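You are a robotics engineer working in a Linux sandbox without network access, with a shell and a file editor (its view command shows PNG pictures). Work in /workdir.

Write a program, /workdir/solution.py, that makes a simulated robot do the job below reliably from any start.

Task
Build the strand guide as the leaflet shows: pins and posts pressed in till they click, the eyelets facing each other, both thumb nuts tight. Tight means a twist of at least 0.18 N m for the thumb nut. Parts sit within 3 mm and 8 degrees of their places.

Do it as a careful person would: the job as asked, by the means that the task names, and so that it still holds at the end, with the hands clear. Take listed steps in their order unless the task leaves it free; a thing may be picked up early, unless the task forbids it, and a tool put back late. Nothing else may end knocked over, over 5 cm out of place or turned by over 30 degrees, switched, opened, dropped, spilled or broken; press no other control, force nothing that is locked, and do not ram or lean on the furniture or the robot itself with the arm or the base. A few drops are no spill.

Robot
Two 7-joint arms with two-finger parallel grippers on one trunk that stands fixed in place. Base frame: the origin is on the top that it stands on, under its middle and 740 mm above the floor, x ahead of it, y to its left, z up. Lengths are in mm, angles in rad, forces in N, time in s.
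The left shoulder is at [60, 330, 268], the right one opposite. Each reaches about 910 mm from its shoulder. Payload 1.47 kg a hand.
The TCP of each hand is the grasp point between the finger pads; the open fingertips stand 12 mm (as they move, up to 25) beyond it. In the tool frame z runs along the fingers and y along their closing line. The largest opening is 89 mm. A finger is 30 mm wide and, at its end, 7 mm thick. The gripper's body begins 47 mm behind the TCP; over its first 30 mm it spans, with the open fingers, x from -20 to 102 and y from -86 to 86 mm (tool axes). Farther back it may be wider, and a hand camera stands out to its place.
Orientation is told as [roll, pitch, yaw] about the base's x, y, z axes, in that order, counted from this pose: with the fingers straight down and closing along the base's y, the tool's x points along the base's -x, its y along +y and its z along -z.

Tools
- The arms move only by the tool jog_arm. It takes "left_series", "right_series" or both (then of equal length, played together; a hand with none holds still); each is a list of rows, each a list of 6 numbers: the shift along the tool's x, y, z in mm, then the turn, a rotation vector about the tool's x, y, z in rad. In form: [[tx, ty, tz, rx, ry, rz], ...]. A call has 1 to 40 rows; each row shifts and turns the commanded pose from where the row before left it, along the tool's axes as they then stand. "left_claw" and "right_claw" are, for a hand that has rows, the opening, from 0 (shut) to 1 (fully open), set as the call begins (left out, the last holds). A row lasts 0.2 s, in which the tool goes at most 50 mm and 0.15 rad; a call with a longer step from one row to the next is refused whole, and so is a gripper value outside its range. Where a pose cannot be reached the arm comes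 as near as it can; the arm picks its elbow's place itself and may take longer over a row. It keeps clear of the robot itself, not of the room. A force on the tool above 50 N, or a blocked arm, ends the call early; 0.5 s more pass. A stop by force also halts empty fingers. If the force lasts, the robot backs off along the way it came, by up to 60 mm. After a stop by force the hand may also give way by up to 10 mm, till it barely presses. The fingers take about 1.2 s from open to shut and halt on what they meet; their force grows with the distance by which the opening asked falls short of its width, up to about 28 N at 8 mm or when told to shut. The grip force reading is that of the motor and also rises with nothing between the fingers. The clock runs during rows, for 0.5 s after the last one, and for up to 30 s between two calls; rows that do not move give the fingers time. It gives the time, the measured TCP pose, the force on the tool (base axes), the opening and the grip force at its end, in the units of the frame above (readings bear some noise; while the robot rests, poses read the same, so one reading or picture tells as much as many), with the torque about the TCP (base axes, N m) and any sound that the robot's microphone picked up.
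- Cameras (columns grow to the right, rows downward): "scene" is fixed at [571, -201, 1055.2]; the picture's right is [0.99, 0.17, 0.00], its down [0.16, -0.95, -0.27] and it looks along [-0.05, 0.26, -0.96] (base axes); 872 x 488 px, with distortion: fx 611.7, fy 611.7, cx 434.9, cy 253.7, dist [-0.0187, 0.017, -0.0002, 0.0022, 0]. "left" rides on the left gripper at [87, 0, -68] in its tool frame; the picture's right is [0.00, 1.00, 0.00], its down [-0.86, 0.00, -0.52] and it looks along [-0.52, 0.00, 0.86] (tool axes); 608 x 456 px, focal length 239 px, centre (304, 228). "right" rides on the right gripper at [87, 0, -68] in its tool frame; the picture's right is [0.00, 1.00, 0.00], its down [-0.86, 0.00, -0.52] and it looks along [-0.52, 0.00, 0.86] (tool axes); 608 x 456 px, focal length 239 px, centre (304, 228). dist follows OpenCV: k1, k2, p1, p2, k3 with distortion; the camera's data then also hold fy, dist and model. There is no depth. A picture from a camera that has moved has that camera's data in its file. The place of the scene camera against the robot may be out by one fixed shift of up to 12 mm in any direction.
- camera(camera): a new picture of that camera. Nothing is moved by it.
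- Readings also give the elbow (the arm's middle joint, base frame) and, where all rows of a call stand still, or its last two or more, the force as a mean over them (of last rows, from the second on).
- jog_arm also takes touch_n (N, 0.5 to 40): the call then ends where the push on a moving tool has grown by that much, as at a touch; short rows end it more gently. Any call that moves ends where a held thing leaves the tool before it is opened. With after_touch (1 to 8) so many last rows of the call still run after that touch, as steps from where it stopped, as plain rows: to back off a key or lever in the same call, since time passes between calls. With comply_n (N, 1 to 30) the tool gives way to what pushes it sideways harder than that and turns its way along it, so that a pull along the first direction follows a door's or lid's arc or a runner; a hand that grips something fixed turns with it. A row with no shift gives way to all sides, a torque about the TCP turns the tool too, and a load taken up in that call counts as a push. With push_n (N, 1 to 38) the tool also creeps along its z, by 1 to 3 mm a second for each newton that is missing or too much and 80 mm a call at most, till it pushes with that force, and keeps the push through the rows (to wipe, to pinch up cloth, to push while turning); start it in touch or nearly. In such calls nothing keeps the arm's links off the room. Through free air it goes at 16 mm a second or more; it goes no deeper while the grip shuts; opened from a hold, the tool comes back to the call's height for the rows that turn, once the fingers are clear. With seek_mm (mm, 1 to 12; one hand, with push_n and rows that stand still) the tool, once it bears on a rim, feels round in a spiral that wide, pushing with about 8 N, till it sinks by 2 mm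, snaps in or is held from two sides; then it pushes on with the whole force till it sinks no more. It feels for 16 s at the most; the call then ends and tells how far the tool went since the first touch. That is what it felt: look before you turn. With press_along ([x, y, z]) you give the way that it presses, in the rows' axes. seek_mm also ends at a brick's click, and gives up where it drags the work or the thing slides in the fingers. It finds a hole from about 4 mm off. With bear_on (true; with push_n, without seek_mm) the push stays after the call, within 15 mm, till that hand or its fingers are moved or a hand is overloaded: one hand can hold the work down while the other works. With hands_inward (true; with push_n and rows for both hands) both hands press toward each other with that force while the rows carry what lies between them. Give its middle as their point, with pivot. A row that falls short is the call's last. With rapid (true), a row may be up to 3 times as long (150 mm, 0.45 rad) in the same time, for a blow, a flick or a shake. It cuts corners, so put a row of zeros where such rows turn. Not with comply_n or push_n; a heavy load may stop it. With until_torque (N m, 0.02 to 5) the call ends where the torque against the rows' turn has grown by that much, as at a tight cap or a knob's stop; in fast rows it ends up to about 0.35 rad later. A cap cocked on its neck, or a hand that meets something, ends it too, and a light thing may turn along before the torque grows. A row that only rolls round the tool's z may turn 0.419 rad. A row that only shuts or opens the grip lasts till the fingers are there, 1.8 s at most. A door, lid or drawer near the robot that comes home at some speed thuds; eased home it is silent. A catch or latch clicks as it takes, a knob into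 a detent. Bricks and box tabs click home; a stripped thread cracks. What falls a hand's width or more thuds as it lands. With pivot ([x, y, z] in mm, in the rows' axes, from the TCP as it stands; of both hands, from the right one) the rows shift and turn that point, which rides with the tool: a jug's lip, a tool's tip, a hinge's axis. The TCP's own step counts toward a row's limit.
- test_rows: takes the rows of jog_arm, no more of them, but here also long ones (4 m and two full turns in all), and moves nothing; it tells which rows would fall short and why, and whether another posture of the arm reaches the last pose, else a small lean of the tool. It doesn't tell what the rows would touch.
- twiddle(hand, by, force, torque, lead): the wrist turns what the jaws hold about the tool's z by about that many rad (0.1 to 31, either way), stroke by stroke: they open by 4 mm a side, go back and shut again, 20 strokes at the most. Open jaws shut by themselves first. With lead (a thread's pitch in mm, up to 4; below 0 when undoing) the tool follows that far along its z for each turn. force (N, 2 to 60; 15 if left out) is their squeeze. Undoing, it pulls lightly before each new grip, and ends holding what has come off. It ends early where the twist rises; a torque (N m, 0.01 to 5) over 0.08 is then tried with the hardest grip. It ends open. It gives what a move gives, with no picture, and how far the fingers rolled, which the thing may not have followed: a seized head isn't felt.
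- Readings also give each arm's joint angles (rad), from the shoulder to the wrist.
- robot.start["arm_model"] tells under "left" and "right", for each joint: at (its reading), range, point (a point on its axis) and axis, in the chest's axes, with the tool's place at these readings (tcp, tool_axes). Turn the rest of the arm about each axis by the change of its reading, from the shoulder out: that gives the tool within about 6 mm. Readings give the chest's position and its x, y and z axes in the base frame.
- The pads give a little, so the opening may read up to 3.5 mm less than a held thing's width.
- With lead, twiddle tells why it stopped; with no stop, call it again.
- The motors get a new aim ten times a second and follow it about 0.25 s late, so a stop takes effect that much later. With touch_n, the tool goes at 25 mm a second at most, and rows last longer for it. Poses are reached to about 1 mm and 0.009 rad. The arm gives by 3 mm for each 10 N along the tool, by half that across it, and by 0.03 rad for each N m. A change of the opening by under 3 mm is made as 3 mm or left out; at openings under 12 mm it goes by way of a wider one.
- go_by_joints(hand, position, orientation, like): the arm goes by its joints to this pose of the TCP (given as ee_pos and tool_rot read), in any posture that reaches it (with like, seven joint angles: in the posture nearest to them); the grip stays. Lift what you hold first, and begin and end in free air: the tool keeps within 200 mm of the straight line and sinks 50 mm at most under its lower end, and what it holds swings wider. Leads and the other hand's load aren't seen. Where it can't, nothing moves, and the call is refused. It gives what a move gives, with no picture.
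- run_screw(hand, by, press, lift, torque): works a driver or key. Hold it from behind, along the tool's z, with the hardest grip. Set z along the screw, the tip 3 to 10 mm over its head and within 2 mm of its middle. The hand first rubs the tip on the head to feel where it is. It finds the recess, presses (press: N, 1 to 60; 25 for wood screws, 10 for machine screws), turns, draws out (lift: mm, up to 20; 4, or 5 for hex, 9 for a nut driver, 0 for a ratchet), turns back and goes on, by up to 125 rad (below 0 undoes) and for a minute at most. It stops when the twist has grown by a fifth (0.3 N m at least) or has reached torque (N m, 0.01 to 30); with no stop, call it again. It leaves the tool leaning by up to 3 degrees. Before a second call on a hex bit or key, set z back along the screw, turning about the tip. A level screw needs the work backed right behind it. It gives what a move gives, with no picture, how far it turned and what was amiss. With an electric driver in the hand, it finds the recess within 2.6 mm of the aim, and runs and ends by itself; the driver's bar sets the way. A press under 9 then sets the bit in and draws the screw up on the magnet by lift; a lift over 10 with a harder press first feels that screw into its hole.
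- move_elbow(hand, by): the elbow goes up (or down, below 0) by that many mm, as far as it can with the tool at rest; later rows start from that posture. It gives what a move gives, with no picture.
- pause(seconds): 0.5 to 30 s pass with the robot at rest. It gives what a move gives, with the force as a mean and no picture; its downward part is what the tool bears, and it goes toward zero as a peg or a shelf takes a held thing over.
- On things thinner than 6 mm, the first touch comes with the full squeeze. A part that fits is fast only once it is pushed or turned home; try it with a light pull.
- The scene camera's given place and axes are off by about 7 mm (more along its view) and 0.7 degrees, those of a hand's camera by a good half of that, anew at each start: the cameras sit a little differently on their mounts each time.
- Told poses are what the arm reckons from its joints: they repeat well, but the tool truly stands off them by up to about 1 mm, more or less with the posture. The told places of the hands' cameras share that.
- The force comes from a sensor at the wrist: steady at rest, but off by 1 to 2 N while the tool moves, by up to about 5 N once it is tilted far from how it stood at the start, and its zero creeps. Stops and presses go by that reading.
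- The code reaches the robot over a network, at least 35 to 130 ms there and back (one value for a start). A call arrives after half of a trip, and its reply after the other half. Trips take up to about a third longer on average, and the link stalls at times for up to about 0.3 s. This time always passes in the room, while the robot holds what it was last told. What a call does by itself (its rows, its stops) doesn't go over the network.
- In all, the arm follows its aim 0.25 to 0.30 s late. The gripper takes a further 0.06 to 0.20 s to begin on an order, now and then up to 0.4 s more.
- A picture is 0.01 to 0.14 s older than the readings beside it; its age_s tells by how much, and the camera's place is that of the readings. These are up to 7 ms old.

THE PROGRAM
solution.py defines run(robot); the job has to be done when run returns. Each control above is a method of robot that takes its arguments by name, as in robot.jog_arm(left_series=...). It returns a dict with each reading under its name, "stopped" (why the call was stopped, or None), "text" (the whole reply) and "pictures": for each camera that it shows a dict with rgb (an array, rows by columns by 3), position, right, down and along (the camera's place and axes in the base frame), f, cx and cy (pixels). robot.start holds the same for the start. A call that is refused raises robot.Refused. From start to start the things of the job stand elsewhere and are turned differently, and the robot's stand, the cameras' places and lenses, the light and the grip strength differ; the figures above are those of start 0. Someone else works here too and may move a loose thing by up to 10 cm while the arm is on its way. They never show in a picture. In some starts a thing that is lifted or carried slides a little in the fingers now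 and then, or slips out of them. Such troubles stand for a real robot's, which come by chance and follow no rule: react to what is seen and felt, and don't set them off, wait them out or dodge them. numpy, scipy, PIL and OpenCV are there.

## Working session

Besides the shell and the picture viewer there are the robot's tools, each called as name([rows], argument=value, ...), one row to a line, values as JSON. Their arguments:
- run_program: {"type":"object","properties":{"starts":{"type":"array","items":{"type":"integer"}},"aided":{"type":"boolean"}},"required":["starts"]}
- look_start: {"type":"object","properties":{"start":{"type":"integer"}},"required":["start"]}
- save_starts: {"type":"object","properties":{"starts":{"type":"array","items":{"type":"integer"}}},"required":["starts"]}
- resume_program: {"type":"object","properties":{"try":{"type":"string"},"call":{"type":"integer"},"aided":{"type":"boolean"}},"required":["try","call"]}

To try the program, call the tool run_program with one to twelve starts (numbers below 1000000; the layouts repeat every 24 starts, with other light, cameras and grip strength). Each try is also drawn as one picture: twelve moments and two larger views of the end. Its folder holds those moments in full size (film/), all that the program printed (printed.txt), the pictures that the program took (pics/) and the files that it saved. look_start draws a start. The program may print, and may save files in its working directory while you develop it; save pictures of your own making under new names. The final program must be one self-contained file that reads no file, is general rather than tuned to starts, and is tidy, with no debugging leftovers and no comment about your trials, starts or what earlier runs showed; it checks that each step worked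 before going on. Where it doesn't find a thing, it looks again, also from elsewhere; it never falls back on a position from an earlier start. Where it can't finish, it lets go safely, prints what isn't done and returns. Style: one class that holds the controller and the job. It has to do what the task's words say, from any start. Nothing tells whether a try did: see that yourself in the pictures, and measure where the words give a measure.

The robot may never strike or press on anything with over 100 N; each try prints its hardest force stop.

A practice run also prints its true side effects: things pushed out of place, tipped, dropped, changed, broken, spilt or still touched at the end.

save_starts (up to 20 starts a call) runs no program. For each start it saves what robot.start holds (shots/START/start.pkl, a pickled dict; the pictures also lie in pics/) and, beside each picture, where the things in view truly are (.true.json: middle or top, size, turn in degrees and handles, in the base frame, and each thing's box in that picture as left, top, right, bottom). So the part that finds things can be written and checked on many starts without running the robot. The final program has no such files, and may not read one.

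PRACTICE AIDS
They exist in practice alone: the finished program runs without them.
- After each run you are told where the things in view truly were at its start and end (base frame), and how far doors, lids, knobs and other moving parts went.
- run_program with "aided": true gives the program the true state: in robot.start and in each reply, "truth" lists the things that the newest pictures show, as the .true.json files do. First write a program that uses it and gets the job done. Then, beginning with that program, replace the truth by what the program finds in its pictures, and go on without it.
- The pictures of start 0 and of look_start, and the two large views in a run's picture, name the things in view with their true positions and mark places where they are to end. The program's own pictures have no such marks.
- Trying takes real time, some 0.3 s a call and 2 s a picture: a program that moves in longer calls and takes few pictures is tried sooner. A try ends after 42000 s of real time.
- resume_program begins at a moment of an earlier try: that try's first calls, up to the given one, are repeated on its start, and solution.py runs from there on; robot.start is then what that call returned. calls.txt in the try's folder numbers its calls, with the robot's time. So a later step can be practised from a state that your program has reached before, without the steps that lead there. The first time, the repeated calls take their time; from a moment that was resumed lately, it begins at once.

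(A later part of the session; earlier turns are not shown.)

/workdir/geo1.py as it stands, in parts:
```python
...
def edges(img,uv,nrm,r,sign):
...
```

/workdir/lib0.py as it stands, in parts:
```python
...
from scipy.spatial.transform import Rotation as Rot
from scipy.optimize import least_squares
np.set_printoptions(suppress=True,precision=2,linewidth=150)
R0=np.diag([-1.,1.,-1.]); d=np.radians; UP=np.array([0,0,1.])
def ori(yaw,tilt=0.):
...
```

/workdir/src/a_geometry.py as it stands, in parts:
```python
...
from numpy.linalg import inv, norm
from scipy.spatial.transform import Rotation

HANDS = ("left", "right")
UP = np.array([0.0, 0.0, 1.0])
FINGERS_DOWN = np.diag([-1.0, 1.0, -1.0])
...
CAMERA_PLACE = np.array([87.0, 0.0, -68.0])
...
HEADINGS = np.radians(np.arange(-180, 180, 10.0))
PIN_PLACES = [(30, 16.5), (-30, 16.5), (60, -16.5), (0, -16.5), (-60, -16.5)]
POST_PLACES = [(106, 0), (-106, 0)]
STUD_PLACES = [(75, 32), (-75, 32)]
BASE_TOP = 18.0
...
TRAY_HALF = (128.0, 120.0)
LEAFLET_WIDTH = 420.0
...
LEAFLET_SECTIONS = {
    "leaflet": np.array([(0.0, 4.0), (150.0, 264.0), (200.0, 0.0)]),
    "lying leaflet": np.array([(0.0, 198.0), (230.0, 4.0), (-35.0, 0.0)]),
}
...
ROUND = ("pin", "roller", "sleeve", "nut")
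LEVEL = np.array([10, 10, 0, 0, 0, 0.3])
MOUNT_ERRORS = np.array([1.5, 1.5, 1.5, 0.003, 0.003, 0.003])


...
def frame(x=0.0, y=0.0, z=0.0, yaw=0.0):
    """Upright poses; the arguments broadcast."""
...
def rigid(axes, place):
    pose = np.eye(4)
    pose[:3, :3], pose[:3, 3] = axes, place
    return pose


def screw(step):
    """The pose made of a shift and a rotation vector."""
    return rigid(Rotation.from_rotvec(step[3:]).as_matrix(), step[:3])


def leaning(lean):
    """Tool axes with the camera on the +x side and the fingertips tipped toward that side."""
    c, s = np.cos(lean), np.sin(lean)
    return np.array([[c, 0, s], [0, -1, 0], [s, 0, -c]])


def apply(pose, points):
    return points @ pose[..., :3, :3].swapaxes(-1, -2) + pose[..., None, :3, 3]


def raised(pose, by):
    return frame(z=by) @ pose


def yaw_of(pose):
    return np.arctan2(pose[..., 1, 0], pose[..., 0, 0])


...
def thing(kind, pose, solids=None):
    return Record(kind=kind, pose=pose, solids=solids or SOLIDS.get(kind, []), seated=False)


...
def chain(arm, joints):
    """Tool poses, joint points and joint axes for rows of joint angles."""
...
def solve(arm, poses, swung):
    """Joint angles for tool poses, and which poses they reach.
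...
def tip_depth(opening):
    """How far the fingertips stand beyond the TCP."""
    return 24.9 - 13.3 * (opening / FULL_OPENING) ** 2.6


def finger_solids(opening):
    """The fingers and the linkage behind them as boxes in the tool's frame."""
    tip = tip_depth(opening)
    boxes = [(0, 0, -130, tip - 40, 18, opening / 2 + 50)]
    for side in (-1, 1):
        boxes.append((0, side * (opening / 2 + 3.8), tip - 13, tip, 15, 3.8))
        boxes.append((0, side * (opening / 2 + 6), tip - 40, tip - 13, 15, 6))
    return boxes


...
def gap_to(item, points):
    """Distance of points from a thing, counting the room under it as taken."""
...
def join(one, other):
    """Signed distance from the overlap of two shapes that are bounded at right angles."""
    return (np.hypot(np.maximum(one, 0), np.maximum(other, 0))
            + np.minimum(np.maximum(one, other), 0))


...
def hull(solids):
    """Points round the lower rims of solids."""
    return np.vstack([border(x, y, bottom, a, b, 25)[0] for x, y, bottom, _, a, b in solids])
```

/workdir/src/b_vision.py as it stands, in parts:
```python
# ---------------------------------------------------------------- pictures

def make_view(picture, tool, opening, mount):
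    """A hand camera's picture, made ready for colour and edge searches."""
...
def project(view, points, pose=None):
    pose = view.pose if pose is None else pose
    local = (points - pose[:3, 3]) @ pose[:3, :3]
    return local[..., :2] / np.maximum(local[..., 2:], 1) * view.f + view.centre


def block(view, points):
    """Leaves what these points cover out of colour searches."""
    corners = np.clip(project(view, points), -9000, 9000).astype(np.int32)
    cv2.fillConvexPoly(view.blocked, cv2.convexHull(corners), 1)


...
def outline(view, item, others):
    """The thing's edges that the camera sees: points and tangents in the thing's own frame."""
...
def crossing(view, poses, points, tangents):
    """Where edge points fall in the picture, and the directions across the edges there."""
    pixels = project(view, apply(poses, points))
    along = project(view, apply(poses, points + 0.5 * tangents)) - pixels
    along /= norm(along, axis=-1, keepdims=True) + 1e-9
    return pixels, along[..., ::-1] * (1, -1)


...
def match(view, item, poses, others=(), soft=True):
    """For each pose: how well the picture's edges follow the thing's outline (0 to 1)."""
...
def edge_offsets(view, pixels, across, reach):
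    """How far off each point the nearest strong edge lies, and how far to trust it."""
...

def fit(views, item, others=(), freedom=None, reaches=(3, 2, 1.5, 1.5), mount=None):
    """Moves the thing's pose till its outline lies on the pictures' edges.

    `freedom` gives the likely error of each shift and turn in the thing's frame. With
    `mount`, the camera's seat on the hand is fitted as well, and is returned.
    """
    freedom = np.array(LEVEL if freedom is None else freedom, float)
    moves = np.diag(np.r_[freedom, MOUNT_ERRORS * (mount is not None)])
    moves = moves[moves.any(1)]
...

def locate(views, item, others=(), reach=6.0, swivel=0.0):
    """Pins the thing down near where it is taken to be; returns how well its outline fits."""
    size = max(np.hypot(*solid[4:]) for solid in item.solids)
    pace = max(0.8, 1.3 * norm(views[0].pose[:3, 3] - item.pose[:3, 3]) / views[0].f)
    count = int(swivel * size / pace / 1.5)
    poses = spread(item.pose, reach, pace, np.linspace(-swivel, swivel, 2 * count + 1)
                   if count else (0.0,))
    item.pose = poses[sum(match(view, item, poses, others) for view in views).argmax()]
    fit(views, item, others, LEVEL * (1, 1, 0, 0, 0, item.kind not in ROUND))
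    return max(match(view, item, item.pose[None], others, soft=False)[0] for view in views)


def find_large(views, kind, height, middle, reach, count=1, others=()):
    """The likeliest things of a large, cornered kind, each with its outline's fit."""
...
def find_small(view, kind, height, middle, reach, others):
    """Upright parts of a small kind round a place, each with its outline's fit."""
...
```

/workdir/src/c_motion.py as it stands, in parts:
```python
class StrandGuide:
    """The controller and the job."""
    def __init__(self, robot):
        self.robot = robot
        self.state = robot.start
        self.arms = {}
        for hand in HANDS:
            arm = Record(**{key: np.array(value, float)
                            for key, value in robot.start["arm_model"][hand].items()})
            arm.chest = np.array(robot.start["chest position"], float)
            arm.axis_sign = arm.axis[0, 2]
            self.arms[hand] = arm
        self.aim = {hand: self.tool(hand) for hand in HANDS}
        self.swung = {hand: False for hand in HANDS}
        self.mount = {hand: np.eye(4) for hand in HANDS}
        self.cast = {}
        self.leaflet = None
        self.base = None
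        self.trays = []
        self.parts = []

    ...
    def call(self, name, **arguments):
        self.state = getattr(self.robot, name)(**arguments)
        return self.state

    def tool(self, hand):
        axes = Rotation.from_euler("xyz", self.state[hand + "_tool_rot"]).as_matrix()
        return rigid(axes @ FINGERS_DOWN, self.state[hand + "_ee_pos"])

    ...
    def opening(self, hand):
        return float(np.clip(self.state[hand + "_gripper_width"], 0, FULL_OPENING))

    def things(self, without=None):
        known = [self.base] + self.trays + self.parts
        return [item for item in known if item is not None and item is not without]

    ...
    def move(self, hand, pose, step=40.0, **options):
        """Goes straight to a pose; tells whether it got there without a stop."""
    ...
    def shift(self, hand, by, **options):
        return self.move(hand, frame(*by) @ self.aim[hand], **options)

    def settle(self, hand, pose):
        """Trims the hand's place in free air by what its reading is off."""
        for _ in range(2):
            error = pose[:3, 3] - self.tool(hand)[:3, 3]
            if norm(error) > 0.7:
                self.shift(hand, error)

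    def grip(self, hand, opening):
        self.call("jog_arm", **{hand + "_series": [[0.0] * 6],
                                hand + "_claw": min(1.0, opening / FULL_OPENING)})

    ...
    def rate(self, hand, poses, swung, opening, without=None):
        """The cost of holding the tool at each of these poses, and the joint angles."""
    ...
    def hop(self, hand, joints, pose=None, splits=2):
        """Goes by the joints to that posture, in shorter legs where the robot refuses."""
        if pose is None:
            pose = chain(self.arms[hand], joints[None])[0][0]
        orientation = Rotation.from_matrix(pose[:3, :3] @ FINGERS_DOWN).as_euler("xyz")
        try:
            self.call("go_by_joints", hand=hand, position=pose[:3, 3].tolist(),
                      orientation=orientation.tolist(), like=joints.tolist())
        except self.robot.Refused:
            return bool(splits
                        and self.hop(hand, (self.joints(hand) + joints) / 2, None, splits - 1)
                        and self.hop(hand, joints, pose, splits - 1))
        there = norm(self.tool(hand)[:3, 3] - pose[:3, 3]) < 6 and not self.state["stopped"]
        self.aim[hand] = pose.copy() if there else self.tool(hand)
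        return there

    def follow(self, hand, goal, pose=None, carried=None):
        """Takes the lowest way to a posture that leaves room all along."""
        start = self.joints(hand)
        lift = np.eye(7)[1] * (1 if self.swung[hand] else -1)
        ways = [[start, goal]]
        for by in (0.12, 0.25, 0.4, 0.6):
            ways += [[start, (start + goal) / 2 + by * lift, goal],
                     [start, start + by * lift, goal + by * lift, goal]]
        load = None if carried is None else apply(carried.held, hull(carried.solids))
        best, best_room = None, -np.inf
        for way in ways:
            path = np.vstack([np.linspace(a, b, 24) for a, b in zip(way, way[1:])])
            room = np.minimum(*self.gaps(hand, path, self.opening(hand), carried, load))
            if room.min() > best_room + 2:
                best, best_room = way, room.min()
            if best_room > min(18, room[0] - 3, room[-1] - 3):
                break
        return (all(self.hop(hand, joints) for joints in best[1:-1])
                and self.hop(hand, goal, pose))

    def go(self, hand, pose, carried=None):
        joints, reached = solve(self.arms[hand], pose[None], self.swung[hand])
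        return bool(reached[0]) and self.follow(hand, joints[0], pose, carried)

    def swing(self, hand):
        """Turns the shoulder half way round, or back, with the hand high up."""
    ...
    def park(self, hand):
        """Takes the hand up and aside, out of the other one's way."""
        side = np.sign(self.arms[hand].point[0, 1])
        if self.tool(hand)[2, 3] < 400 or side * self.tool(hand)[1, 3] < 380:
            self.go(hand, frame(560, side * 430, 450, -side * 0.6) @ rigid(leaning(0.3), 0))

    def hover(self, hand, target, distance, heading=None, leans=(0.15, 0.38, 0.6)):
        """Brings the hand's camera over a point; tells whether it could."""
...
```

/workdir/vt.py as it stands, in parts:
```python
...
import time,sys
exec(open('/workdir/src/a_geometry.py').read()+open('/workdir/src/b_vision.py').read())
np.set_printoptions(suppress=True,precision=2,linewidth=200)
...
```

View /workdir/tmp/m.png

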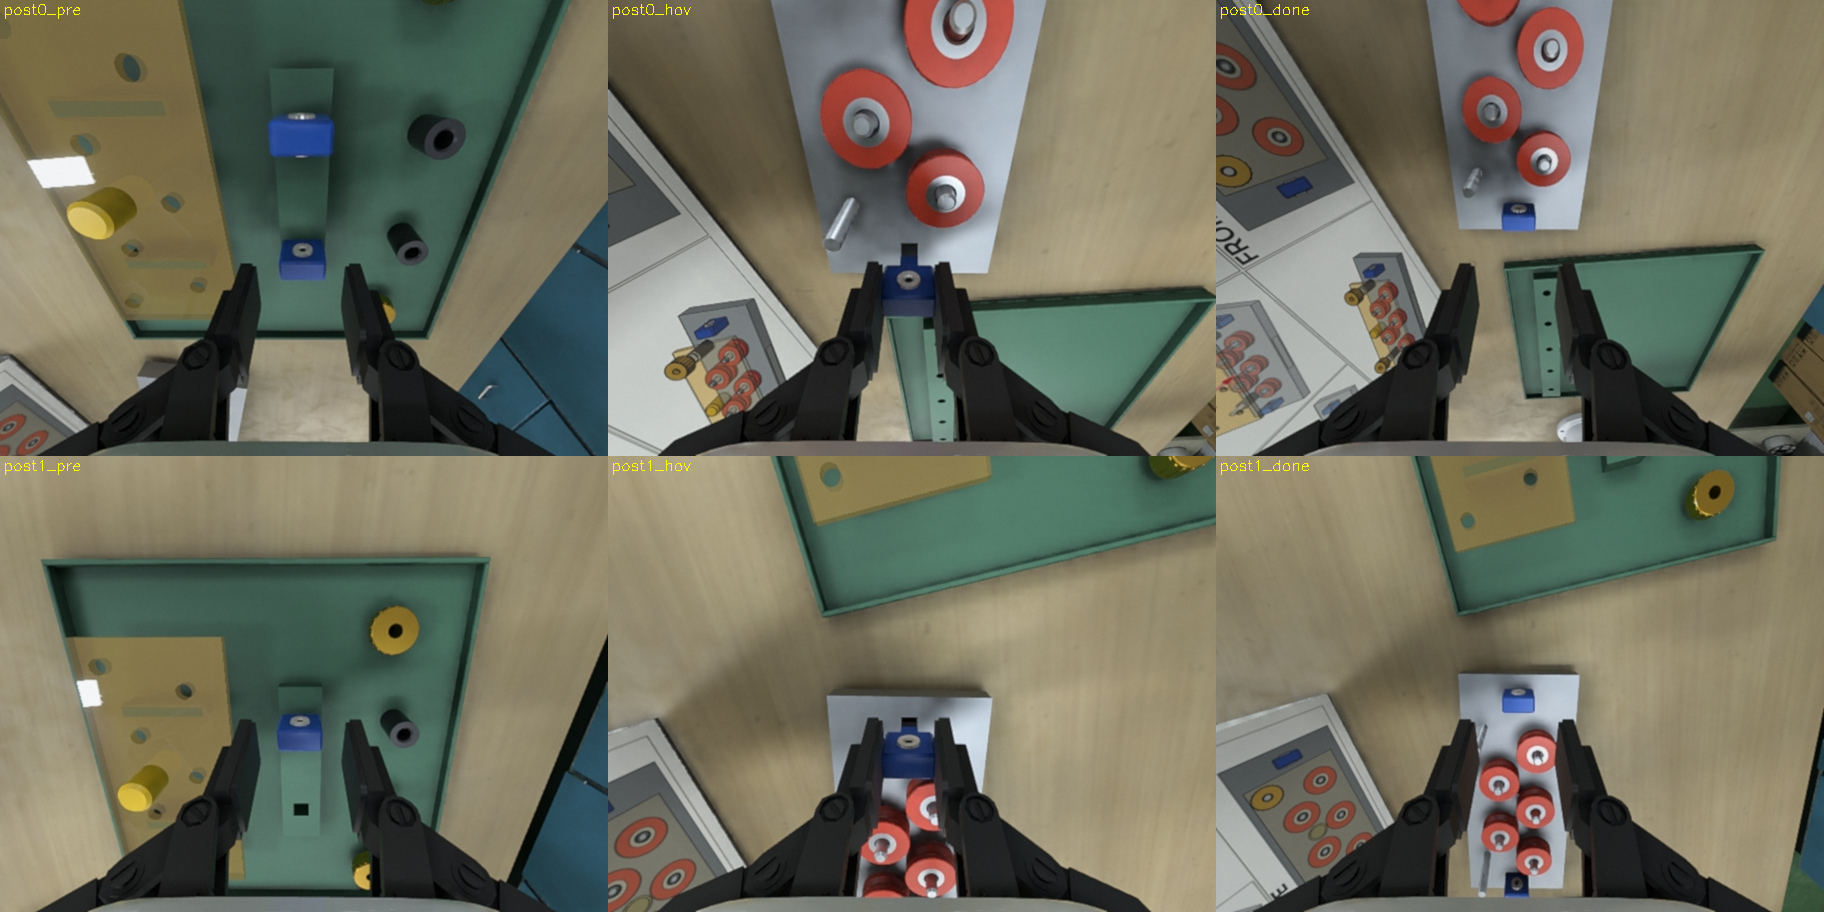

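```bash
cd /workdir && python3 - <<'EOF'
import re
p='src/a_geometry.py'; s=open(p).read()
s=s.replace('''from scipy.spatial.transform import Rotation
''','''from scipy.optimize import least_squares
from scipy.spatial.transform import Rotation
''')
s=s.replace('''LEVEL = np.array([10, 10, 0, 0, 0, 0.3])
MOUNT_ERRORS = np.array([1.5, 1.5, 1.5, 0.003, 0.003, 0.003])
''','''# Likely errors of shifts and turns: of a thing that stands level, and of a camera's seat.
LEVEL = np.array([10, 10, 0, 0, 0, 0.3])
MOUNT_ERRORS = np.array([3, 3, 3, 0.006, 0.006, 0.006])

# How each part is handled. tips: height of the fingertips over its underside; width: what
# the grip reads on it; wide, loose: openings to take it and to let it go; waits, sits: height
# of its underside in the tray and on the base; travel: from the first touch to its seat.
HANDLING = {
    "pin": Record(tips=17.0, width=8, wide=26, loose=22, waits=5, sits=8, travel=10),
    "roller": Record(tips=3.6, width=36, wide=52, loose=44, waits=4, sits=24, travel=24),
    "post": Record(tips=16.0, width=26, wide=42, loose=38, waits=5, sits=8, travel=10),
    "sleeve": Record(tips=7.5, width=18, wide=36, loose=30, waits=4, sits=18, travel=40),
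    "guard": Record(tips=9.5, width=20, wide=40, loose=34, waits=20, sits=40, travel=18),
    "nut": Record(tips=3.0, width=26.5, wide=42, loose=38, waits=4, sits=52.4, travel=5.6),
}
PRESSED = ("pin", "post")
STEPS = [(kind, place) for kind, places in (
    ("pin", PIN_PLACES), ("roller", PIN_PLACES), ("post", POST_PLACES), ("sleeve", STUD_PLACES),
    ("guard", [(0, 0)]), ("nut", STUD_PLACES)) for place in places]
CARRY_HEIGHT = 130.0
LEANS = (0.0, 0.26, 0.52, 0.7, -0.2)
POSTURES = (("left", False), ("left", True), ("right", False))
LOOKOUTS = (("left", (380, 230, 250)), ("right", (450, 0, 250)),
            ("right", (420, -330, 150)), ("left", (660, 300, 150)))


class Trouble(Exception):
    """A step did not work."""
''')
open(p,'w').write(s)

p='src/b_vision.py'; s=open(p).read()
a=s.index('def fit(');b=s.index('def locate(')
s=s[:a]+'''def fit(views, item, others=(), freedom=LEVEL, reaches=(3, 2, 1.5, 1.5)):
    """Moves the thing's pose till its outline lies on the pictures' edges.

    `freedom` gives the likely error of each shift and turn in the thing's frame.
    """
    moves = np.diag(np.array(freedom, float))
    moves = moves[moves.any(1)]
    start, amounts = item.pose, np.zeros(len(moves))
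    for reach in reaches:
        slopes, misses, trust = [], [], []
        for view in views:
            points, tangents = outline(view, item, others)
            if len(points) < 6:
                continue
            pixels, across = crossing(view, item.pose, points, tangents)
            offsets, weights = edge_offsets(view, pixels, across, reach)
            nudged = [project(view, apply(item.pose @ screw(0.01 * m), points)) for m in moves]
            slopes.append(100 * ((np.array(nudged) - pixels) * across).sum(2).T)
            misses.append(offsets)
            trust.append(weights)
        if not slopes:
            break
        slopes, misses, trust = (np.concatenate(a) for a in (slopes, misses, trust))
        step = np.zeros(len(moves))
        for scale in (reach, reach / 2, reach / 3, reach / 3):
            weights = trust / (1 + ((misses - slopes @ step) / scale) ** 2)
            step = np.linalg.solve((slopes.T * weights) @ slopes + np.eye(len(moves)),
                                   (slopes.T * weights) @ misses - amounts)
        amounts += step
        item.pose = start @ screw(amounts @ moves)


def fit_mount(views, pose):
    """The camera's seat on the hand and the base's pose that agree with all these views."""
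    sights = []
    for view in views:
        base = thing("base", pose)
        locate([view], base, (), 14, 0.04)
        fit([view], base, (), (10, 10, 5, 0.01, 0.01, 0.3), (4, 3, 2, 1.5, 1.5))
        if match(view, base, base.pose[None], soft=False)[0] > 0.3:
            points = outline(view, base, ())[0]
            sights.append((view, points, project(view, apply(base.pose, points))))
    if len(sights) < 2:
        raise Trouble("the base is not seen well enough to gauge the camera")

    def unpack(values):
        return screw(values[:6] * MOUNT_ERRORS), pose @ frame(*values[6:8], 0, values[8] / 100)

    def misses(values):
        mount, base_pose = unpack(values)
        return np.concatenate([values[:6]] + [
            (project(view, apply(base_pose, points), view.told @ mount) - pixels).ravel()
            * 6 / np.sqrt(len(points)) for view, points, pixels in sights])

    return unpack(least_squares(misses, np.zeros(9)).x)


'''+s[b:]
open(p,'w').write(s)

p='src/c_motion.py'; s=open(p).read()
s=s.replace('''        self.cast = {}
''','''        self.carried = None
        self.clicked = False
''')
s=s.replace('''        self.state = getattr(self.robot, name)(**arguments)
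        return self.state
''','''        self.state = getattr(self.robot, name)(**arguments)
        self.clicked |= "snap" in self.state["text"] or "click" in self.state["text"]
''')
s=s.replace('''        if pose is None:
            pose = chain(self.arms[hand], joints[None])[0][0]
        orientation = Rotation.from_matrix(pose[:3, :3] @ FINGERS_DOWN).as_euler("xyz")
        try:
            self.call("go_by_joints", hand=hand, position=pose[:3, 3].tolist(),
''','''        goal = chain(self.arms[hand], joints[None])[0][0] if pose is None else pose
        orientation = Rotation.from_matrix(goal[:3, :3] @ FINGERS_DOWN).as_euler("xyz")
        try:
            self.call("go_by_joints", hand=hand, position=goal[:3, 3].tolist(),
''')
s=s.replace('''        there = norm(self.tool(hand)[:3, 3] - pose[:3, 3]) < 6 and not self.state["stopped"]
        self.aim[hand] = pose.copy() if there else self.tool(hand)
''','''        there = norm(self.tool(hand)[:3, 3] - goal[:3, 3]) < 12 and not self.state["stopped"]
        if pose is not None or not there:
            self.call("pause", seconds=0.5)
        self.aim[hand] = goal.copy() if there else self.tool(hand)
''')
s=s.replace('''    def follow(self, hand, goal, pose=None, carried=None):''','''    def follow(self, hand, goal, pose=None):''')
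s=s.replace('''        load = None if carried is None else apply(carried.held, hull(carried.solids))
''','''        carried = self.carried if self.carried and self.carried.hand == hand else None
        load = carried and apply(carried.held, hull(carried.solids))
''')
s=s.replace('''    def go(self, hand, pose, carried=None):''','''    def go(self, hand, pose):''').replace("self.follow(hand, joints[0], pose, carried)","self.follow(hand, joints[0], pose)")
open(p,'w').write(s.rstrip('\n')+'\n')
EOF
cat > src/d_job.py <<'EOF'

    def use(self, hand, swung=None):
        """Makes this the working hand."""
        self.park(HANDS[1 - HANDS.index(hand)])
        if swung is not None and swung != self.swung[hand]:
            self.swing(hand)

    # ------------------------------------------------------------ looking

    def look(self, hand):
        picture = self.robot.camera(camera=hand)["pictures"][hand]
        if self.carried:
            self.carried.pose = self.tool(self.carried.hand) @ self.carried.held
        return make_view(picture, self.tool(hand), self.opening(hand), self.mount[hand])

    def look_down(self, target, distance):
        """A view of a place from above, by the nearer hand that can get there."""
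        for hand in sorted(HANDS, key=lambda h: norm(target[:2] - self.arms[h].point[0, :2])):
            self.use(hand)
            if self.hover(hand, target, distance):
                return self.look(hand)
        raise Trouble("no hand can look at %s" % np.round(target))

    def screens(self, without=None):
        """The things that may stand in the way of a view."""
        return self.things(without) + [self.leaflet] * bool(self.leaflet)

    def block_leaflet(self, view):
        corners = [(side * LEAFLET_WIDTH / 2, y, z)
                   for side in (-1, 1) for y, z in LEAFLET_SECTIONS[self.leaflet.kind]]
        block(view, apply(self.leaflet.pose, np.array(corners)))

    def find_bench(self, views):
        """Finds the leaflet, the base and the trays; tells whether all are there."""
        leaflets = [item for kind in LEAFLET_SECTIONS
                    for item in find_large(views, kind, 0, (350, 100), 300)]
        self.leaflet = max((item for item in leaflets if item.fit + item.colour > 0.8),
                           key=lambda item: item.fit + item.colour, default=None)
        if self.leaflet:
            for view in views:
                self.block_leaflet(view)
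        bases = find_large(views, "base", 0, (450, 0), 350, 3, self.screens())
        self.base = max((item for item in bases if item.fit + item.colour > 0.72),
                        key=lambda item: item.fit + item.colour, default=None)
        trays = find_large(views, "tray", 0, (500, 0), 520, 6, self.screens())
        self.trays = sorted((item for item in trays if item.fit > 0.28),
                            key=lambda item: -item.fit)[:2]
        return self.leaflet and self.base and len(self.trays) == 2

    def survey(self):
        """Finds everything, and gauges both hand cameras on the empty base."""
        for hand in HANDS:
            self.shift(hand, UP * max(0, 400 - self.tool(hand)[2, 3]))
        views = []
        for hand, target in LOOKOUTS:
            self.use(hand)
            if self.hover(hand, target, 500):
                views.append(self.look(hand))
                self.base, self.trays = None, []
                if len(views) > 1 and self.find_bench(views):
                    break
        if not self.base or not self.trays:
            raise Trouble("the base and the trays are not in sight")
        for hand in sorted(HANDS, key=lambda h: self.tool(h)[2, 3], reverse=True):
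            self.gauge(hand)
        for tray in self.trays:
            view = self.look_down(tray.pose[:3, 3], 290)
            for found in find_large([view], "tray", 0, tray.pose[:3, 3], 120):
                if found.fit > 0.25:
                    tray.pose = found.pose
            self.take_stock(view, tray.pose[:3, 3], 180)

    def gauge(self, hand):
        """Works out how the hand's camera sits, from views of the base from several sides."""
        self.use(hand)
        views = []
        for turn, distance in ((-1.6, 280), (0.0, 230), (-1.6, 190), (3.1, 230)):
            middle = self.base.pose[:3, 3]
            if self.hover(hand, middle, distance, yaw_of(self.base.pose) + turn):
                views.append(self.look(hand))
                self.find_base(views[-1])
        self.mount[hand], pose = fit_mount(views, self.base.pose)
        self.shift_base(pose)

    def shift_base(self, pose):
        self.base.pose = pose
        for part in self.parts:
            if part.seated:
                part.pose = pose @ part.place

    def find_base(self, view):
        """Finds the base in a view although it may have been moved."""
        if self.leaflet:
            self.block_leaflet(view)
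        found = find_large([view], "base", 0, self.base.pose[:3, 3], 130, 1, self.screens(self.base))
        if not found or found[0].fit < 0.2:
            raise Trouble("the base is not in sight")
        self.shift_base(found[0].pose)

    def measure_base(self, view):
        """Pins the base down from a close view; returns how far it has moved."""
        before, base = self.base.pose, thing("base", self.base.pose)
        base.fit = locate([view], base, self.screens(self.base), 5, 0.03)
        if base.fit < 0.25:
            raise Trouble("the base is not where it was")
        self.shift_base(base.pose)
        return norm(base.pose[:3, 3] - before[:3, 3])

    def rest_height(self, kind, place):
        """How high the underside of a loose part is at that place."""
        for tray in self.trays:
            if (abs(apply(inv(tray.pose), place[None])[0, :2]) < TRAY_HALF).all():
                return HANDLING[kind].waits
        return BASE_TOP if gap_to(self.base, place[None] * (1, 1, 0))[0] < 0 else 0.0

    def take_stock(self, view, middle, reach):
        """Notes afresh which loose parts stand round a place."""
        self.parts = [part for part in self.parts if part.seated
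                      or norm(part.pose[:2, 3] - middle[:2]) > reach]
        for kind, least in (("roller", 0.45), ("post", 0.33), ("guard", 0.3), ("sleeve", 0.33),
                            ("pin", 0.3), ("nut", 0.45)):
            height, screens = HANDLING[kind].waits, self.screens()
            found = (find_large([view], kind, height, middle, reach, 1, screens) if kind == "guard"
                     else find_small(view, kind, height, middle, reach, screens))
            for part in sorted(found, key=lambda item: -item.fit):
                place = part.pose[:3, 3]
                free = all(gap_to(other, place[None])[0] > 2 for other in self.parts)
                missing = sum(k == kind for k, _ in STEPS) - sum(p.kind == kind for p in self.parts)
                if free and missing and part.fit > least and part.colour > 0.25 + 0.5 * (kind == "pin"):
                    self.parts.append(part)

    def measure_load(self, view):
        """Finds how the carried part sits in the fingers."""
        part = self.carried
        before = part.pose
        part.fit = match(view, part, part.pose[None], soft=False)[0]
        return before

    # ------------------------------------------------------------ choosing a grasp

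    def seat(self, kind, place):
        return self.base.pose @ frame(*place, HANDLING[kind].sits)

    def rate_reach(self, hand, swung, poses, opening, part):
        """The cost of coming down to each of these tool poses from the carrying height."""
        high = poses.copy()
        high[:, 2, 3] = CARRY_HEIGHT
        cost, joints = self.rate(hand, np.vstack([poses, high]), swung, opening, part)
        return cost.reshape(2, -1).max(0), joints[len(poses):]

    def plan(self, part, place):
        """The cheapest way to take a part and to set it: the hand, its posture and its grasp."""
        handling = HANDLING[part.kind]
        stances = [(lean, offset) for lean in LEANS
                   for offset in ((0, -4, 4) if part.kind == "roller" else (0,))]
        turns = np.array([0, np.pi]) if part.kind == "post" else HEADINGS
        axis = frame(*part.solids[-1][:2])
        grasps = np.array([axis @ frame(yaw=turns) @ stance(handling, *s) for s in stances])
        extra = np.array([3 * abs(lean) + 6 * lean ** 2 + 0.1 * abs(offset)
                          for lean, offset in stances])
        options = []
        for hand, swung in POSTURES:
            take, put = (
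                self.rate_reach(hand, swung, pose @ grasps.reshape(-1, 4, 4), opening, part)[0]
                .reshape(len(stances), -1) for pose, opening in (
                    (part.pose, handling.wide), (self.seat(part.kind, place), handling.loose)))
            cost = take + (put if part.kind == "guard" else put.min(1, keepdims=True))
            cost += extra[:, None] + 3 * (swung != self.swung[hand]) + 0.5 * swung
            best = np.unravel_index(cost.argmin(), cost.shape)
            options.append(Record(cost=cost[best], hand=hand, swung=swung, grasp=grasps[best]))
        return min(options, key=lambda option: option.cost)

    # ------------------------------------------------------------ taking and setting parts

    def come_over(self, hand, pose):
        high = raised(pose, CARRY_HEIGHT - pose[2, 3])
        if not self.go(hand, high):
            raise Trouble("the hand cannot get over its place")

    def rise(self, hand):
        self.shift(hand, UP * max(0, CARRY_HEIGHT - self.aim[hand][2, 3]), step=20)

    def holds(self, hand, kind):
        return -4 < self.opening(hand) - HANDLING[kind].width < 2.5

    def pick(self, kind, place):
        """Takes a loose part of that kind, in a grasp that suits its place on the base."""
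        loose = [part for part in self.parts if part.kind == kind and not part.seated]
        if not loose:
            raise Trouble("no loose %s is in sight" % kind)
        part = min(loose, key=lambda item: norm(item.pose[:3, 3] - self.base.pose[:3, 3]))
        way = self.plan(part, place)
        hand = way.hand
        self.use(hand, way.swung)
        self.grip(hand, HANDLING[kind].wide)
        self.come_over(hand, part.pose @ way.grasp)
        self.move(hand, raised(part.pose @ way.grasp, 42), step=25)
        part.fit = locate([self.look(hand)], part, self.screens(part), 6, 0.06 * (kind not in ROUND))
        if part.fit < 0.25:
            raise Trouble("the %s is not where it was" % kind)
        pose = part.pose @ way.grasp
        self.move(hand, raised(pose, 30))
        self.settle(hand, raised(pose, 30))
        if not self.shift(hand, -30 * UP, step=6, touch_n=8):
            raise Trouble("the fingers met something beside the %s" % kind)
        self.grip(hand, 0)
        if not self.holds(hand, kind):
            self.grip(hand, HANDLING[kind].wide)
            raise Trouble("the fingers missed the %s" % kind)
        part.hand, part.held = hand, inv(self.tool(hand)) @ part.pose
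        part.held[1, 3] -= apply(part.held, np.array([[*part.solids[-1][:2], 0]]))[0, 1]
        self.carried = part
        self.rise(hand)

    def check_load(self):
        if not self.holds(self.carried.hand, self.carried.kind):
            part, self.carried = self.carried, None
            self.parts.remove(part)
            raise Trouble("the %s has left the fingers" % part.kind)

    def put(self, place):
        """Sets the carried part on its place, and checks that it sits there."""
        part = self.carried
        hand, kind, handling = part.hand, part.kind, HANDLING[part.kind]
        self.check_load()
        turns = frame(yaw={"post": np.array([0, np.pi]), "guard": np.zeros(1)}.get(kind, HEADINGS))
        poses = self.seat(kind, place) @ turns @ inv(part.held)
        cost, joints = self.rate_reach(hand, self.swung[hand], poses, handling.loose, part)
        middle = self.base.pose[:3, 3] - self.base.pose[:3, 1] * 60
        cost += 0.01 * norm(apply(poses, CAMERA_PLACE[None])[:, 0, :2] - middle[:2], axis=1)
        turn = turns[(cost + 0.1 * abs(joints - self.joints(hand)).max(1)).argmin()]

        def goal(height=0.0):
            return raised(self.seat(kind, place) @ turn @ inv(part.held), height)

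        self.come_over(hand, goal())
        for height in (handling.travel + 10, handling.travel + 4):
            self.check_load()
            view = self.look(hand)
            self.measure_base(view)
            self.measure_load(view)
            self.move(hand, goal(height), step=15)
        self.settle(hand, goal(handling.travel + 4))
        self.feed(hand, goal()[2, 3])
        self.grip(hand, handling.loose)
        self.carried = None
        part.place = frame(*place, handling.sits)
        part.seated, part.pose = True, self.seat(kind, place)
        self.rise(hand)
        self.confirm(part)

    def feed(self, hand, level):
        """Feels the carried part onto its seat, where the TCP is at that level."""
        kind = self.carried.kind
        zero, travel = self.force(hand), HANDLING[kind].travel

        def left():
            return self.tool(hand)[2, 3] - level

        self.clicked = False
        for _ in range(4):
            self.shift(hand, -UP * (left() + 2), step=2, touch_n=4)
            self.press(hand, zero, 5)
            if left() < (travel - 3 if kind in PRESSED else 2):
                break
            self.call("jog_arm", **{hand + "_series": [[0.0] * 6] * 3}, push_n=10, seek_mm=4,
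                      press_along=(-self.aim[hand][2, :3]).tolist())
            self.aim[hand][:3, 3] = self.tool(hand)[:3, 3]
        else:
            self.ease(hand, zero)
            raise Trouble("the %s does not go on" % kind)
        if kind in PRESSED:
            self.press(hand, zero, 40)
            self.shift(hand, -2 * UP)
        self.ease(hand, zero)
        if kind in PRESSED and not self.clicked:
            raise Trouble("the %s did not click" % kind)

    def press(self, hand, zero, most):
        """Pushes down in short steps, giving way to the sides, till a click or that force."""
        for _ in range(20):
            force = self.force(hand) - zero
            if self.clicked or force[2] > most:
                break
            self.shift(hand, (force[0] / 2.2, force[1] / 2.2, -3 if most > 10 else -1.5))

    def ease(self, hand, zero):
        """Gives way till the hand no longer pushes."""
        for _ in range(6):
            force = self.force(hand) - zero
            if norm(force) < 3:
                break
            self.shift(hand, force / 2.2)

    def confirm(self, part):
        view = self.look(part.hand)
        self.measure_base(view)
        seen = thing(part.kind, part.pose)
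        seen.fit = locate([view], seen, self.screens(part), 3)
        return seen

    # ------------------------------------------------------------ tightening

    def tighten(self, nut):
        """Runs a nut down its stud till it is tight."""
        handling = HANDLING["nut"]
        upright = frame(yaw=HEADINGS) @ stance(handling, 0, 0)
        options = []
        for hand, swung in POSTURES:
            cost, joints = self.rate_reach(hand, swung, raised(nut.pose @ upright, -5),
                                           handling.loose, nut)
            for count in (16, 11, 7):
                sweeps = (np.arange(len(HEADINGS))[:, None] - np.arange(count)) % len(HEADINGS)
                total = (cost[sweeps].max(1) + 100 * (np.ptp(joints[sweeps, 6], axis=1) > 3.2)
                         + 2 * (16 - count) + 3 * (swung != self.swung[hand]) + (hand != nut.hand))
                options.append(Record(cost=total.min(), hand=hand, swung=swung, count=count,
                                      grasp=upright[total.argmin()]))
        way = min(options, key=lambda option: option.cost)
        hand, stroke = way.hand, np.radians(10) * (way.count - 1)
        self.use(hand, way.swung)
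        self.grip(hand, handling.loose)
        self.come_over(hand, nut.pose @ way.grasp)
        self.move(hand, raised(nut.pose @ way.grasp, 30), step=25)
        self.measure_base(self.look(hand))
        self.move(hand, raised(nut.pose @ way.grasp, 22))
        self.settle(hand, raised(nut.pose @ way.grasp, 22))
        if not self.shift(hand, -20 * UP, step=4, touch_n=8):
            raise Trouble("the fingers met something beside the nut")
        start = self.aim[hand].copy()
        for _ in range(8 if stroke > 2.5 else 60):
            self.call("twiddle", hand=hand, by=15 if stroke > 2.5 else stroke, force=15,
                      torque=0.25, lead=1.25)
            self.aim[hand] = self.tool(hand)
            if "torque" in (self.state["stopped"] or ""):
                break
            start[2, 3] = self.aim[hand][2, 3]
            self.move(hand, start)
        else:
            raise Trouble("the nut does not get tight")
        nut.place[2, 3] = 45
        self.rise(hand)
        self.confirm(nut)

    # ------------------------------------------------------------ the job

    def install(self, kind, place):
        self.pick(kind, place)
        part = self.carried
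        self.put(place)
        if kind == "nut":
            self.tighten(part)

    def build(self):
        steps = list(STEPS)
        try:
            self.survey()
            while steps:
                self.install(*steps[0])
                steps.pop(0)
        except Trouble as trouble:
            print("Stopped: %s. Not done: %s." % (trouble, ", ".join(kind for kind, _ in steps)))
        for hand in HANDS:
            self.rise(hand)
            self.park(hand)


def run(robot):
    StrandGuide(robot).build()
EOF
python3 - <<'EOF'
p='/workdir/src/a_geometry.py'; s=open(p).read()
s=s.replace('''def finger_solids(opening):''','''def stance(handling, lean, offset):
    """The tool's pose for a grasp, in the frame of the part, with the camera on its +x side."""
    tip = tip_depth(handling.width)
    return rigid(leaning(lean), (offset + 15.4 * lean - tip * np.sin(lean), 0,
                                 handling.tips + tip * np.cos(lean) + 15 * abs(np.sin(lean))))


def finger_solids(opening):''')
open(p,'w').write(s)
EOF
cat > dev.py <<'EOF'


# ======== development harness (not part of the final program)
import pickle, os, time, traceback, json
np.set_printoptions(suppress=True, precision=1, linewidth=200)
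_NAMES={'axle pin':'pin','grooved roller':'roller','eyelet post':'post','spacer sleeve':'sleeve','roller guard':'guard','thumb nut':'nut','strand guide base':'base'}
class Spy:
    def __init__(s, robot, n0=0):
        s._r=robot; s.n=n0; s.Refused=robot.Refused; s.start=robot.start; s.log=open('log.txt','w',buffering=1); s.truth=None; s.t=0
    def __getattr__(s, name):
        def f(**k):
            s.n+=1
            try: r=getattr(s._r,name)(**k)
            except s.Refused as e:
                s.log.write('%d %s REFUSED %s\n'%(s.n,name,str(e)[:200])); raise
            if name=='camera':
                s.truth=r.get('truth'); s.log.write('%d camera %s\n'%(s.n,k['camera'])); return r
            h=k.get('hand') or ('left' if 'left_series' in k else 'right' if 'right_series' in k else getattr(s,'h','left')); s.h=h; s.t=r['time_s']
            extra=[l for l in r['text'].split('\n') if l and not l.startswith(('left','right','chest','time_s','stop'))]
            o={a:b for a,b in k.items() if a in('touch_n','seek_mm','by') or a.endswith('claw')}
            s.log.write('%d %.0fs %s %s %s %s F%s w%.1f %s %s %s\n'%(s.n,s.t,name[:5],h[0],o or '',np.array(r[h+'_ee_pos']),np.array(r[h+'_ft_force']),r[h+'_gripper_width'],np.round(r[h+'_joint angles'],2).tolist() if name=='go_by_joints' else '',(r['stopped'] or '')[:150],' | '.join(extra)[:300]))
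            return r
        return f
def _d(it):
    return '%s(%.1f %.1f %.1f %.1f° f%.2f)'%(it.kind,*it.pose[:3,3],np.degrees(yaw_of(it.pose)),getattr(it,'fit',0))
class Dev(StrandGuide):
    def say(s,*a): s.robot.log.write('# '+' '.join(str(x) for x in a)+'\n')
    def true(s,it):
        c=apply(it.pose,np.array([[*(it.solids[0][:2]),(it.solids[0][2]+it.solids[-1][3])/2]]))[0]
        T=[t for t in s.robot.truth or [] if _NAMES.get(t['name'])==it.kind]
        if not T: return ''
        t=min(T,key=lambda t:norm(t['centre']-c)); return 'true-est %s tilt %s yaw %s'%(t['centre']-c,t['tilt'],t['yaw'])
    def look(s,hand):
        v=StrandGuide.look(s,hand)
        os.makedirs('v',exist_ok=True)
        pickle.dump(dict(hand=hand,tool=v.tool,opening=v.opening,mount=s.mount[hand],told=v.told,f=v.f,truth=s.robot.truth,base=s.base,parts=s.parts,trays=s.trays,leaflet=s.leaflet,carried=s.carried,caller=traceback.extract_stack()[-2].name),open('v/%d.pkl'%s.robot.n,'wb'))
        return v
    def gauge(s,hand):
        StrandGuide.gauge(s,hand); m=s.mount[hand]; s.say('mount',hand,m[:3,3],np.degrees(Rotation.from_matrix(m[:3,:3]).as_rotvec()).round(2).tolist(),_d(s.base),s.true(s.base))
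    def survey(s):
        if s.base is None:
            StrandGuide.survey(s); s.say('survey',s.leaflet and _d(s.leaflet),*[_d(t) for t in s.things()])
    def measure_base(s,view):
        try: return StrandGuide.measure_base(s,view)
        finally: s.say('base',_d(s.base),s.true(s.base))
    def measure_load(s,view):
        a=s.carried.held.copy(); r=StrandGuide.measure_load(s,view); s.say('load',_d(s.carried),'slid',s.carried.held[:3,3]-a[:3,3],s.true(s.carried)); return r
    def plan(s,part,*a):
        w=StrandGuide.plan(s,part,*a); T=part.pose@w.grasp
        s.say('plan',_d(part),w.hand,w.swung,'cost %.1f lean %.2f head %.0f'%(w.cost,np.arcsin(T[2,0]),np.degrees(yaw_of(T)))); return w
    def feed(s,hand,level,*a):
        s.say('feed level %.1f'%level); return StrandGuide.feed(s,hand,level,*a)
    def confirm(s,part):
        r=StrandGuide.confirm(s,part); s.say('confirm',_d(part),r and _d(r),s.true(part)); return r
    def install(s,kind,place):
        k=STEPS.index((kind,place))
        if k<s.skip: return
        s.say('==== step',k,kind,place,'after call',s.robot.n)
        pickle.dump((s.robot.n,k,{a:b for a,b in s.__dict__.items() if a not in('robot','state','skip')}),open('state%d.pkl'%k,'wb'))
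        if k>=STOP: raise Trouble('dev stop')
        StrandGuide.install(s,kind,place)
_init=Trouble.__init__
def run(robot):
    if RESUME:
        n,k,d=pickle.load(open(RESUME,'rb')); j=Dev.__new__(Dev); j.__dict__.update(d); j.robot=Spy(robot,n); j.state=robot.start; j.skip=k
    else:
        j=Dev(Spy(robot)); j.skip=0
    def init(e,*a): _init(e,*a); j.say('TROUBLE',*a)
    Trouble.__init__=init
    try: j.build()
    except Exception: j.say(traceback.format_exc()); print(traceback.format_exc()[-600:])
    print('t=%.0f calls=%d'%(j.robot.t,j.robot.n))
EOF
cat > mk.sh <<'EOF'
#!/bin/bash
# mk.sh [stop step] [resume state file]
cd /workdir
cat src/a_geometry.py src/b_vision.py src/c_motion.py src/d_job.py > final.py
{ cat final.py; echo "STOP=${1:-99}; RESUME='${2:-}'"; cat dev.py; } > solution.py
python3 -m py_compile solution.py
EOF
chmod +x mk.sh; tail -c 200 src/a_geometry.py | od -c | tail -3; printf '\n' >> src/b_vision.py; ./mk.sh 2; grep -n -B3 "^class StrandGuide\|^# -.* pictures" final.py
```

```text
0000260   ,       _   ,       a   ,       b       i   n       s   o   l
0000300   i   d   s   ]   )  \n  \n  \n
0000310
320-    return np.vstack([border(x, y, bottom, a, b, 25)[0] for x, y, bottom, _, a, b in solids])
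321-
322-
323:# ---------------------------------------------------------------- pictures
--
622-
623-
624-
625:class StrandGuide:
```

run_program(starts=[0], aided=true)

```text
start 0: the program ran to its end; ended at 162 s after 114 calls; force stops 1, the hardest at 50 N; side effects: none; picture: runs/021_start0/film.png
truly, at the start (base frame, mm): strand guide base middle [444.0, 113.0, 29.0], turned 36.0 degrees; grooved roller middle [266.0, -274.0, 11.0], turned 41.0 degrees; grooved roller middle [327.0, -221.0, 11.0], turned 41.0 degrees; grooved roller middle [387.0, -168.0, 11.0], turned 41.0 degrees; grooved roller middle [247.0, -191.0, 11.0], turned 41.0 degrees; grooved roller middle [307.0, -138.0, 11.0], turned 41.0 degrees; spacer sleeve middle [780.0, 197.0, 15.0], turned 49.0 degrees; spacer sleeve middle [822.0, 245.0, 15.0], turned 49.0 degrees; roller guard middle [685.0, 321.0, 33.0], turned 49.0 degrees; axle pin middle [143.0, -163.0, 25.0], turned 41.0 degrees; axle pin middle [180.0, -130.0, 25.0], turned 41.0 degrees; axle pin middle [218.0, -97.0, 25.0], turned 41.0 degrees; axle pin middle [256.0, -64.0, 25.0], turned 41.0 degrees; axle pin middle [293.0, -31.0, 25.0], turned 41.0 degrees; eyelet post middle [729.0, 237.0, 22.0], turned 49.0 degrees; thumb nut middle [731.0, 155.0, 12.0], turned 49.0 degrees
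truly, at the end (base frame, mm): strand guide base middle [444.0, 113.0, 29.0], turned 37.0 degrees; grooved roller middle [266.0, -274.0, 11.0], turned 41.0 degrees; grooved roller middle [326.0, -221.0, 11.0], turned 41.0 degrees; grooved roller middle [387.0, -168.0, 11.0], turned 41.0 degrees; grooved roller middle [247.0, -191.0, 11.0], turned 41.0 degrees; grooved roller middle [307.0, -138.0, 11.0], turned 41.0 degrees; spacer sleeve middle [780.0, 197.0, 15.0], turned 49.0 degrees; spacer sleeve middle [822.0, 245.0, 15.0], turned 49.0 degrees; roller guard middle [685.0, 321.0, 33.0], turned 49.0 degrees; axle pin middle [143.0, -163.0, 25.0], turned 41.0 degrees; axle pin middle [180.0, -130.0, 25.0], turned 41.0 degrees; axle pin middle [218.0, -97.0, 25.0], turned 41.0 degrees; axle pin middle [410.0, 108.0, 28.0], turned -72.0 degrees; axle pin middle [458.0, 144.0, 28.0], turned -123.0 degrees; eyelet post middle [729.0, 237.0, 22.0], turned 49.0 degrees; thumb nut middle [731.0, 155.0, 12.0], turned 49.0 degrees
Stopped: dev stop. Not done: pin, pin, pin, roller, roller, roller, roller, roller, post, post, sleeve, sleeve, guard, nut, nut.
t=162 calls=114
```

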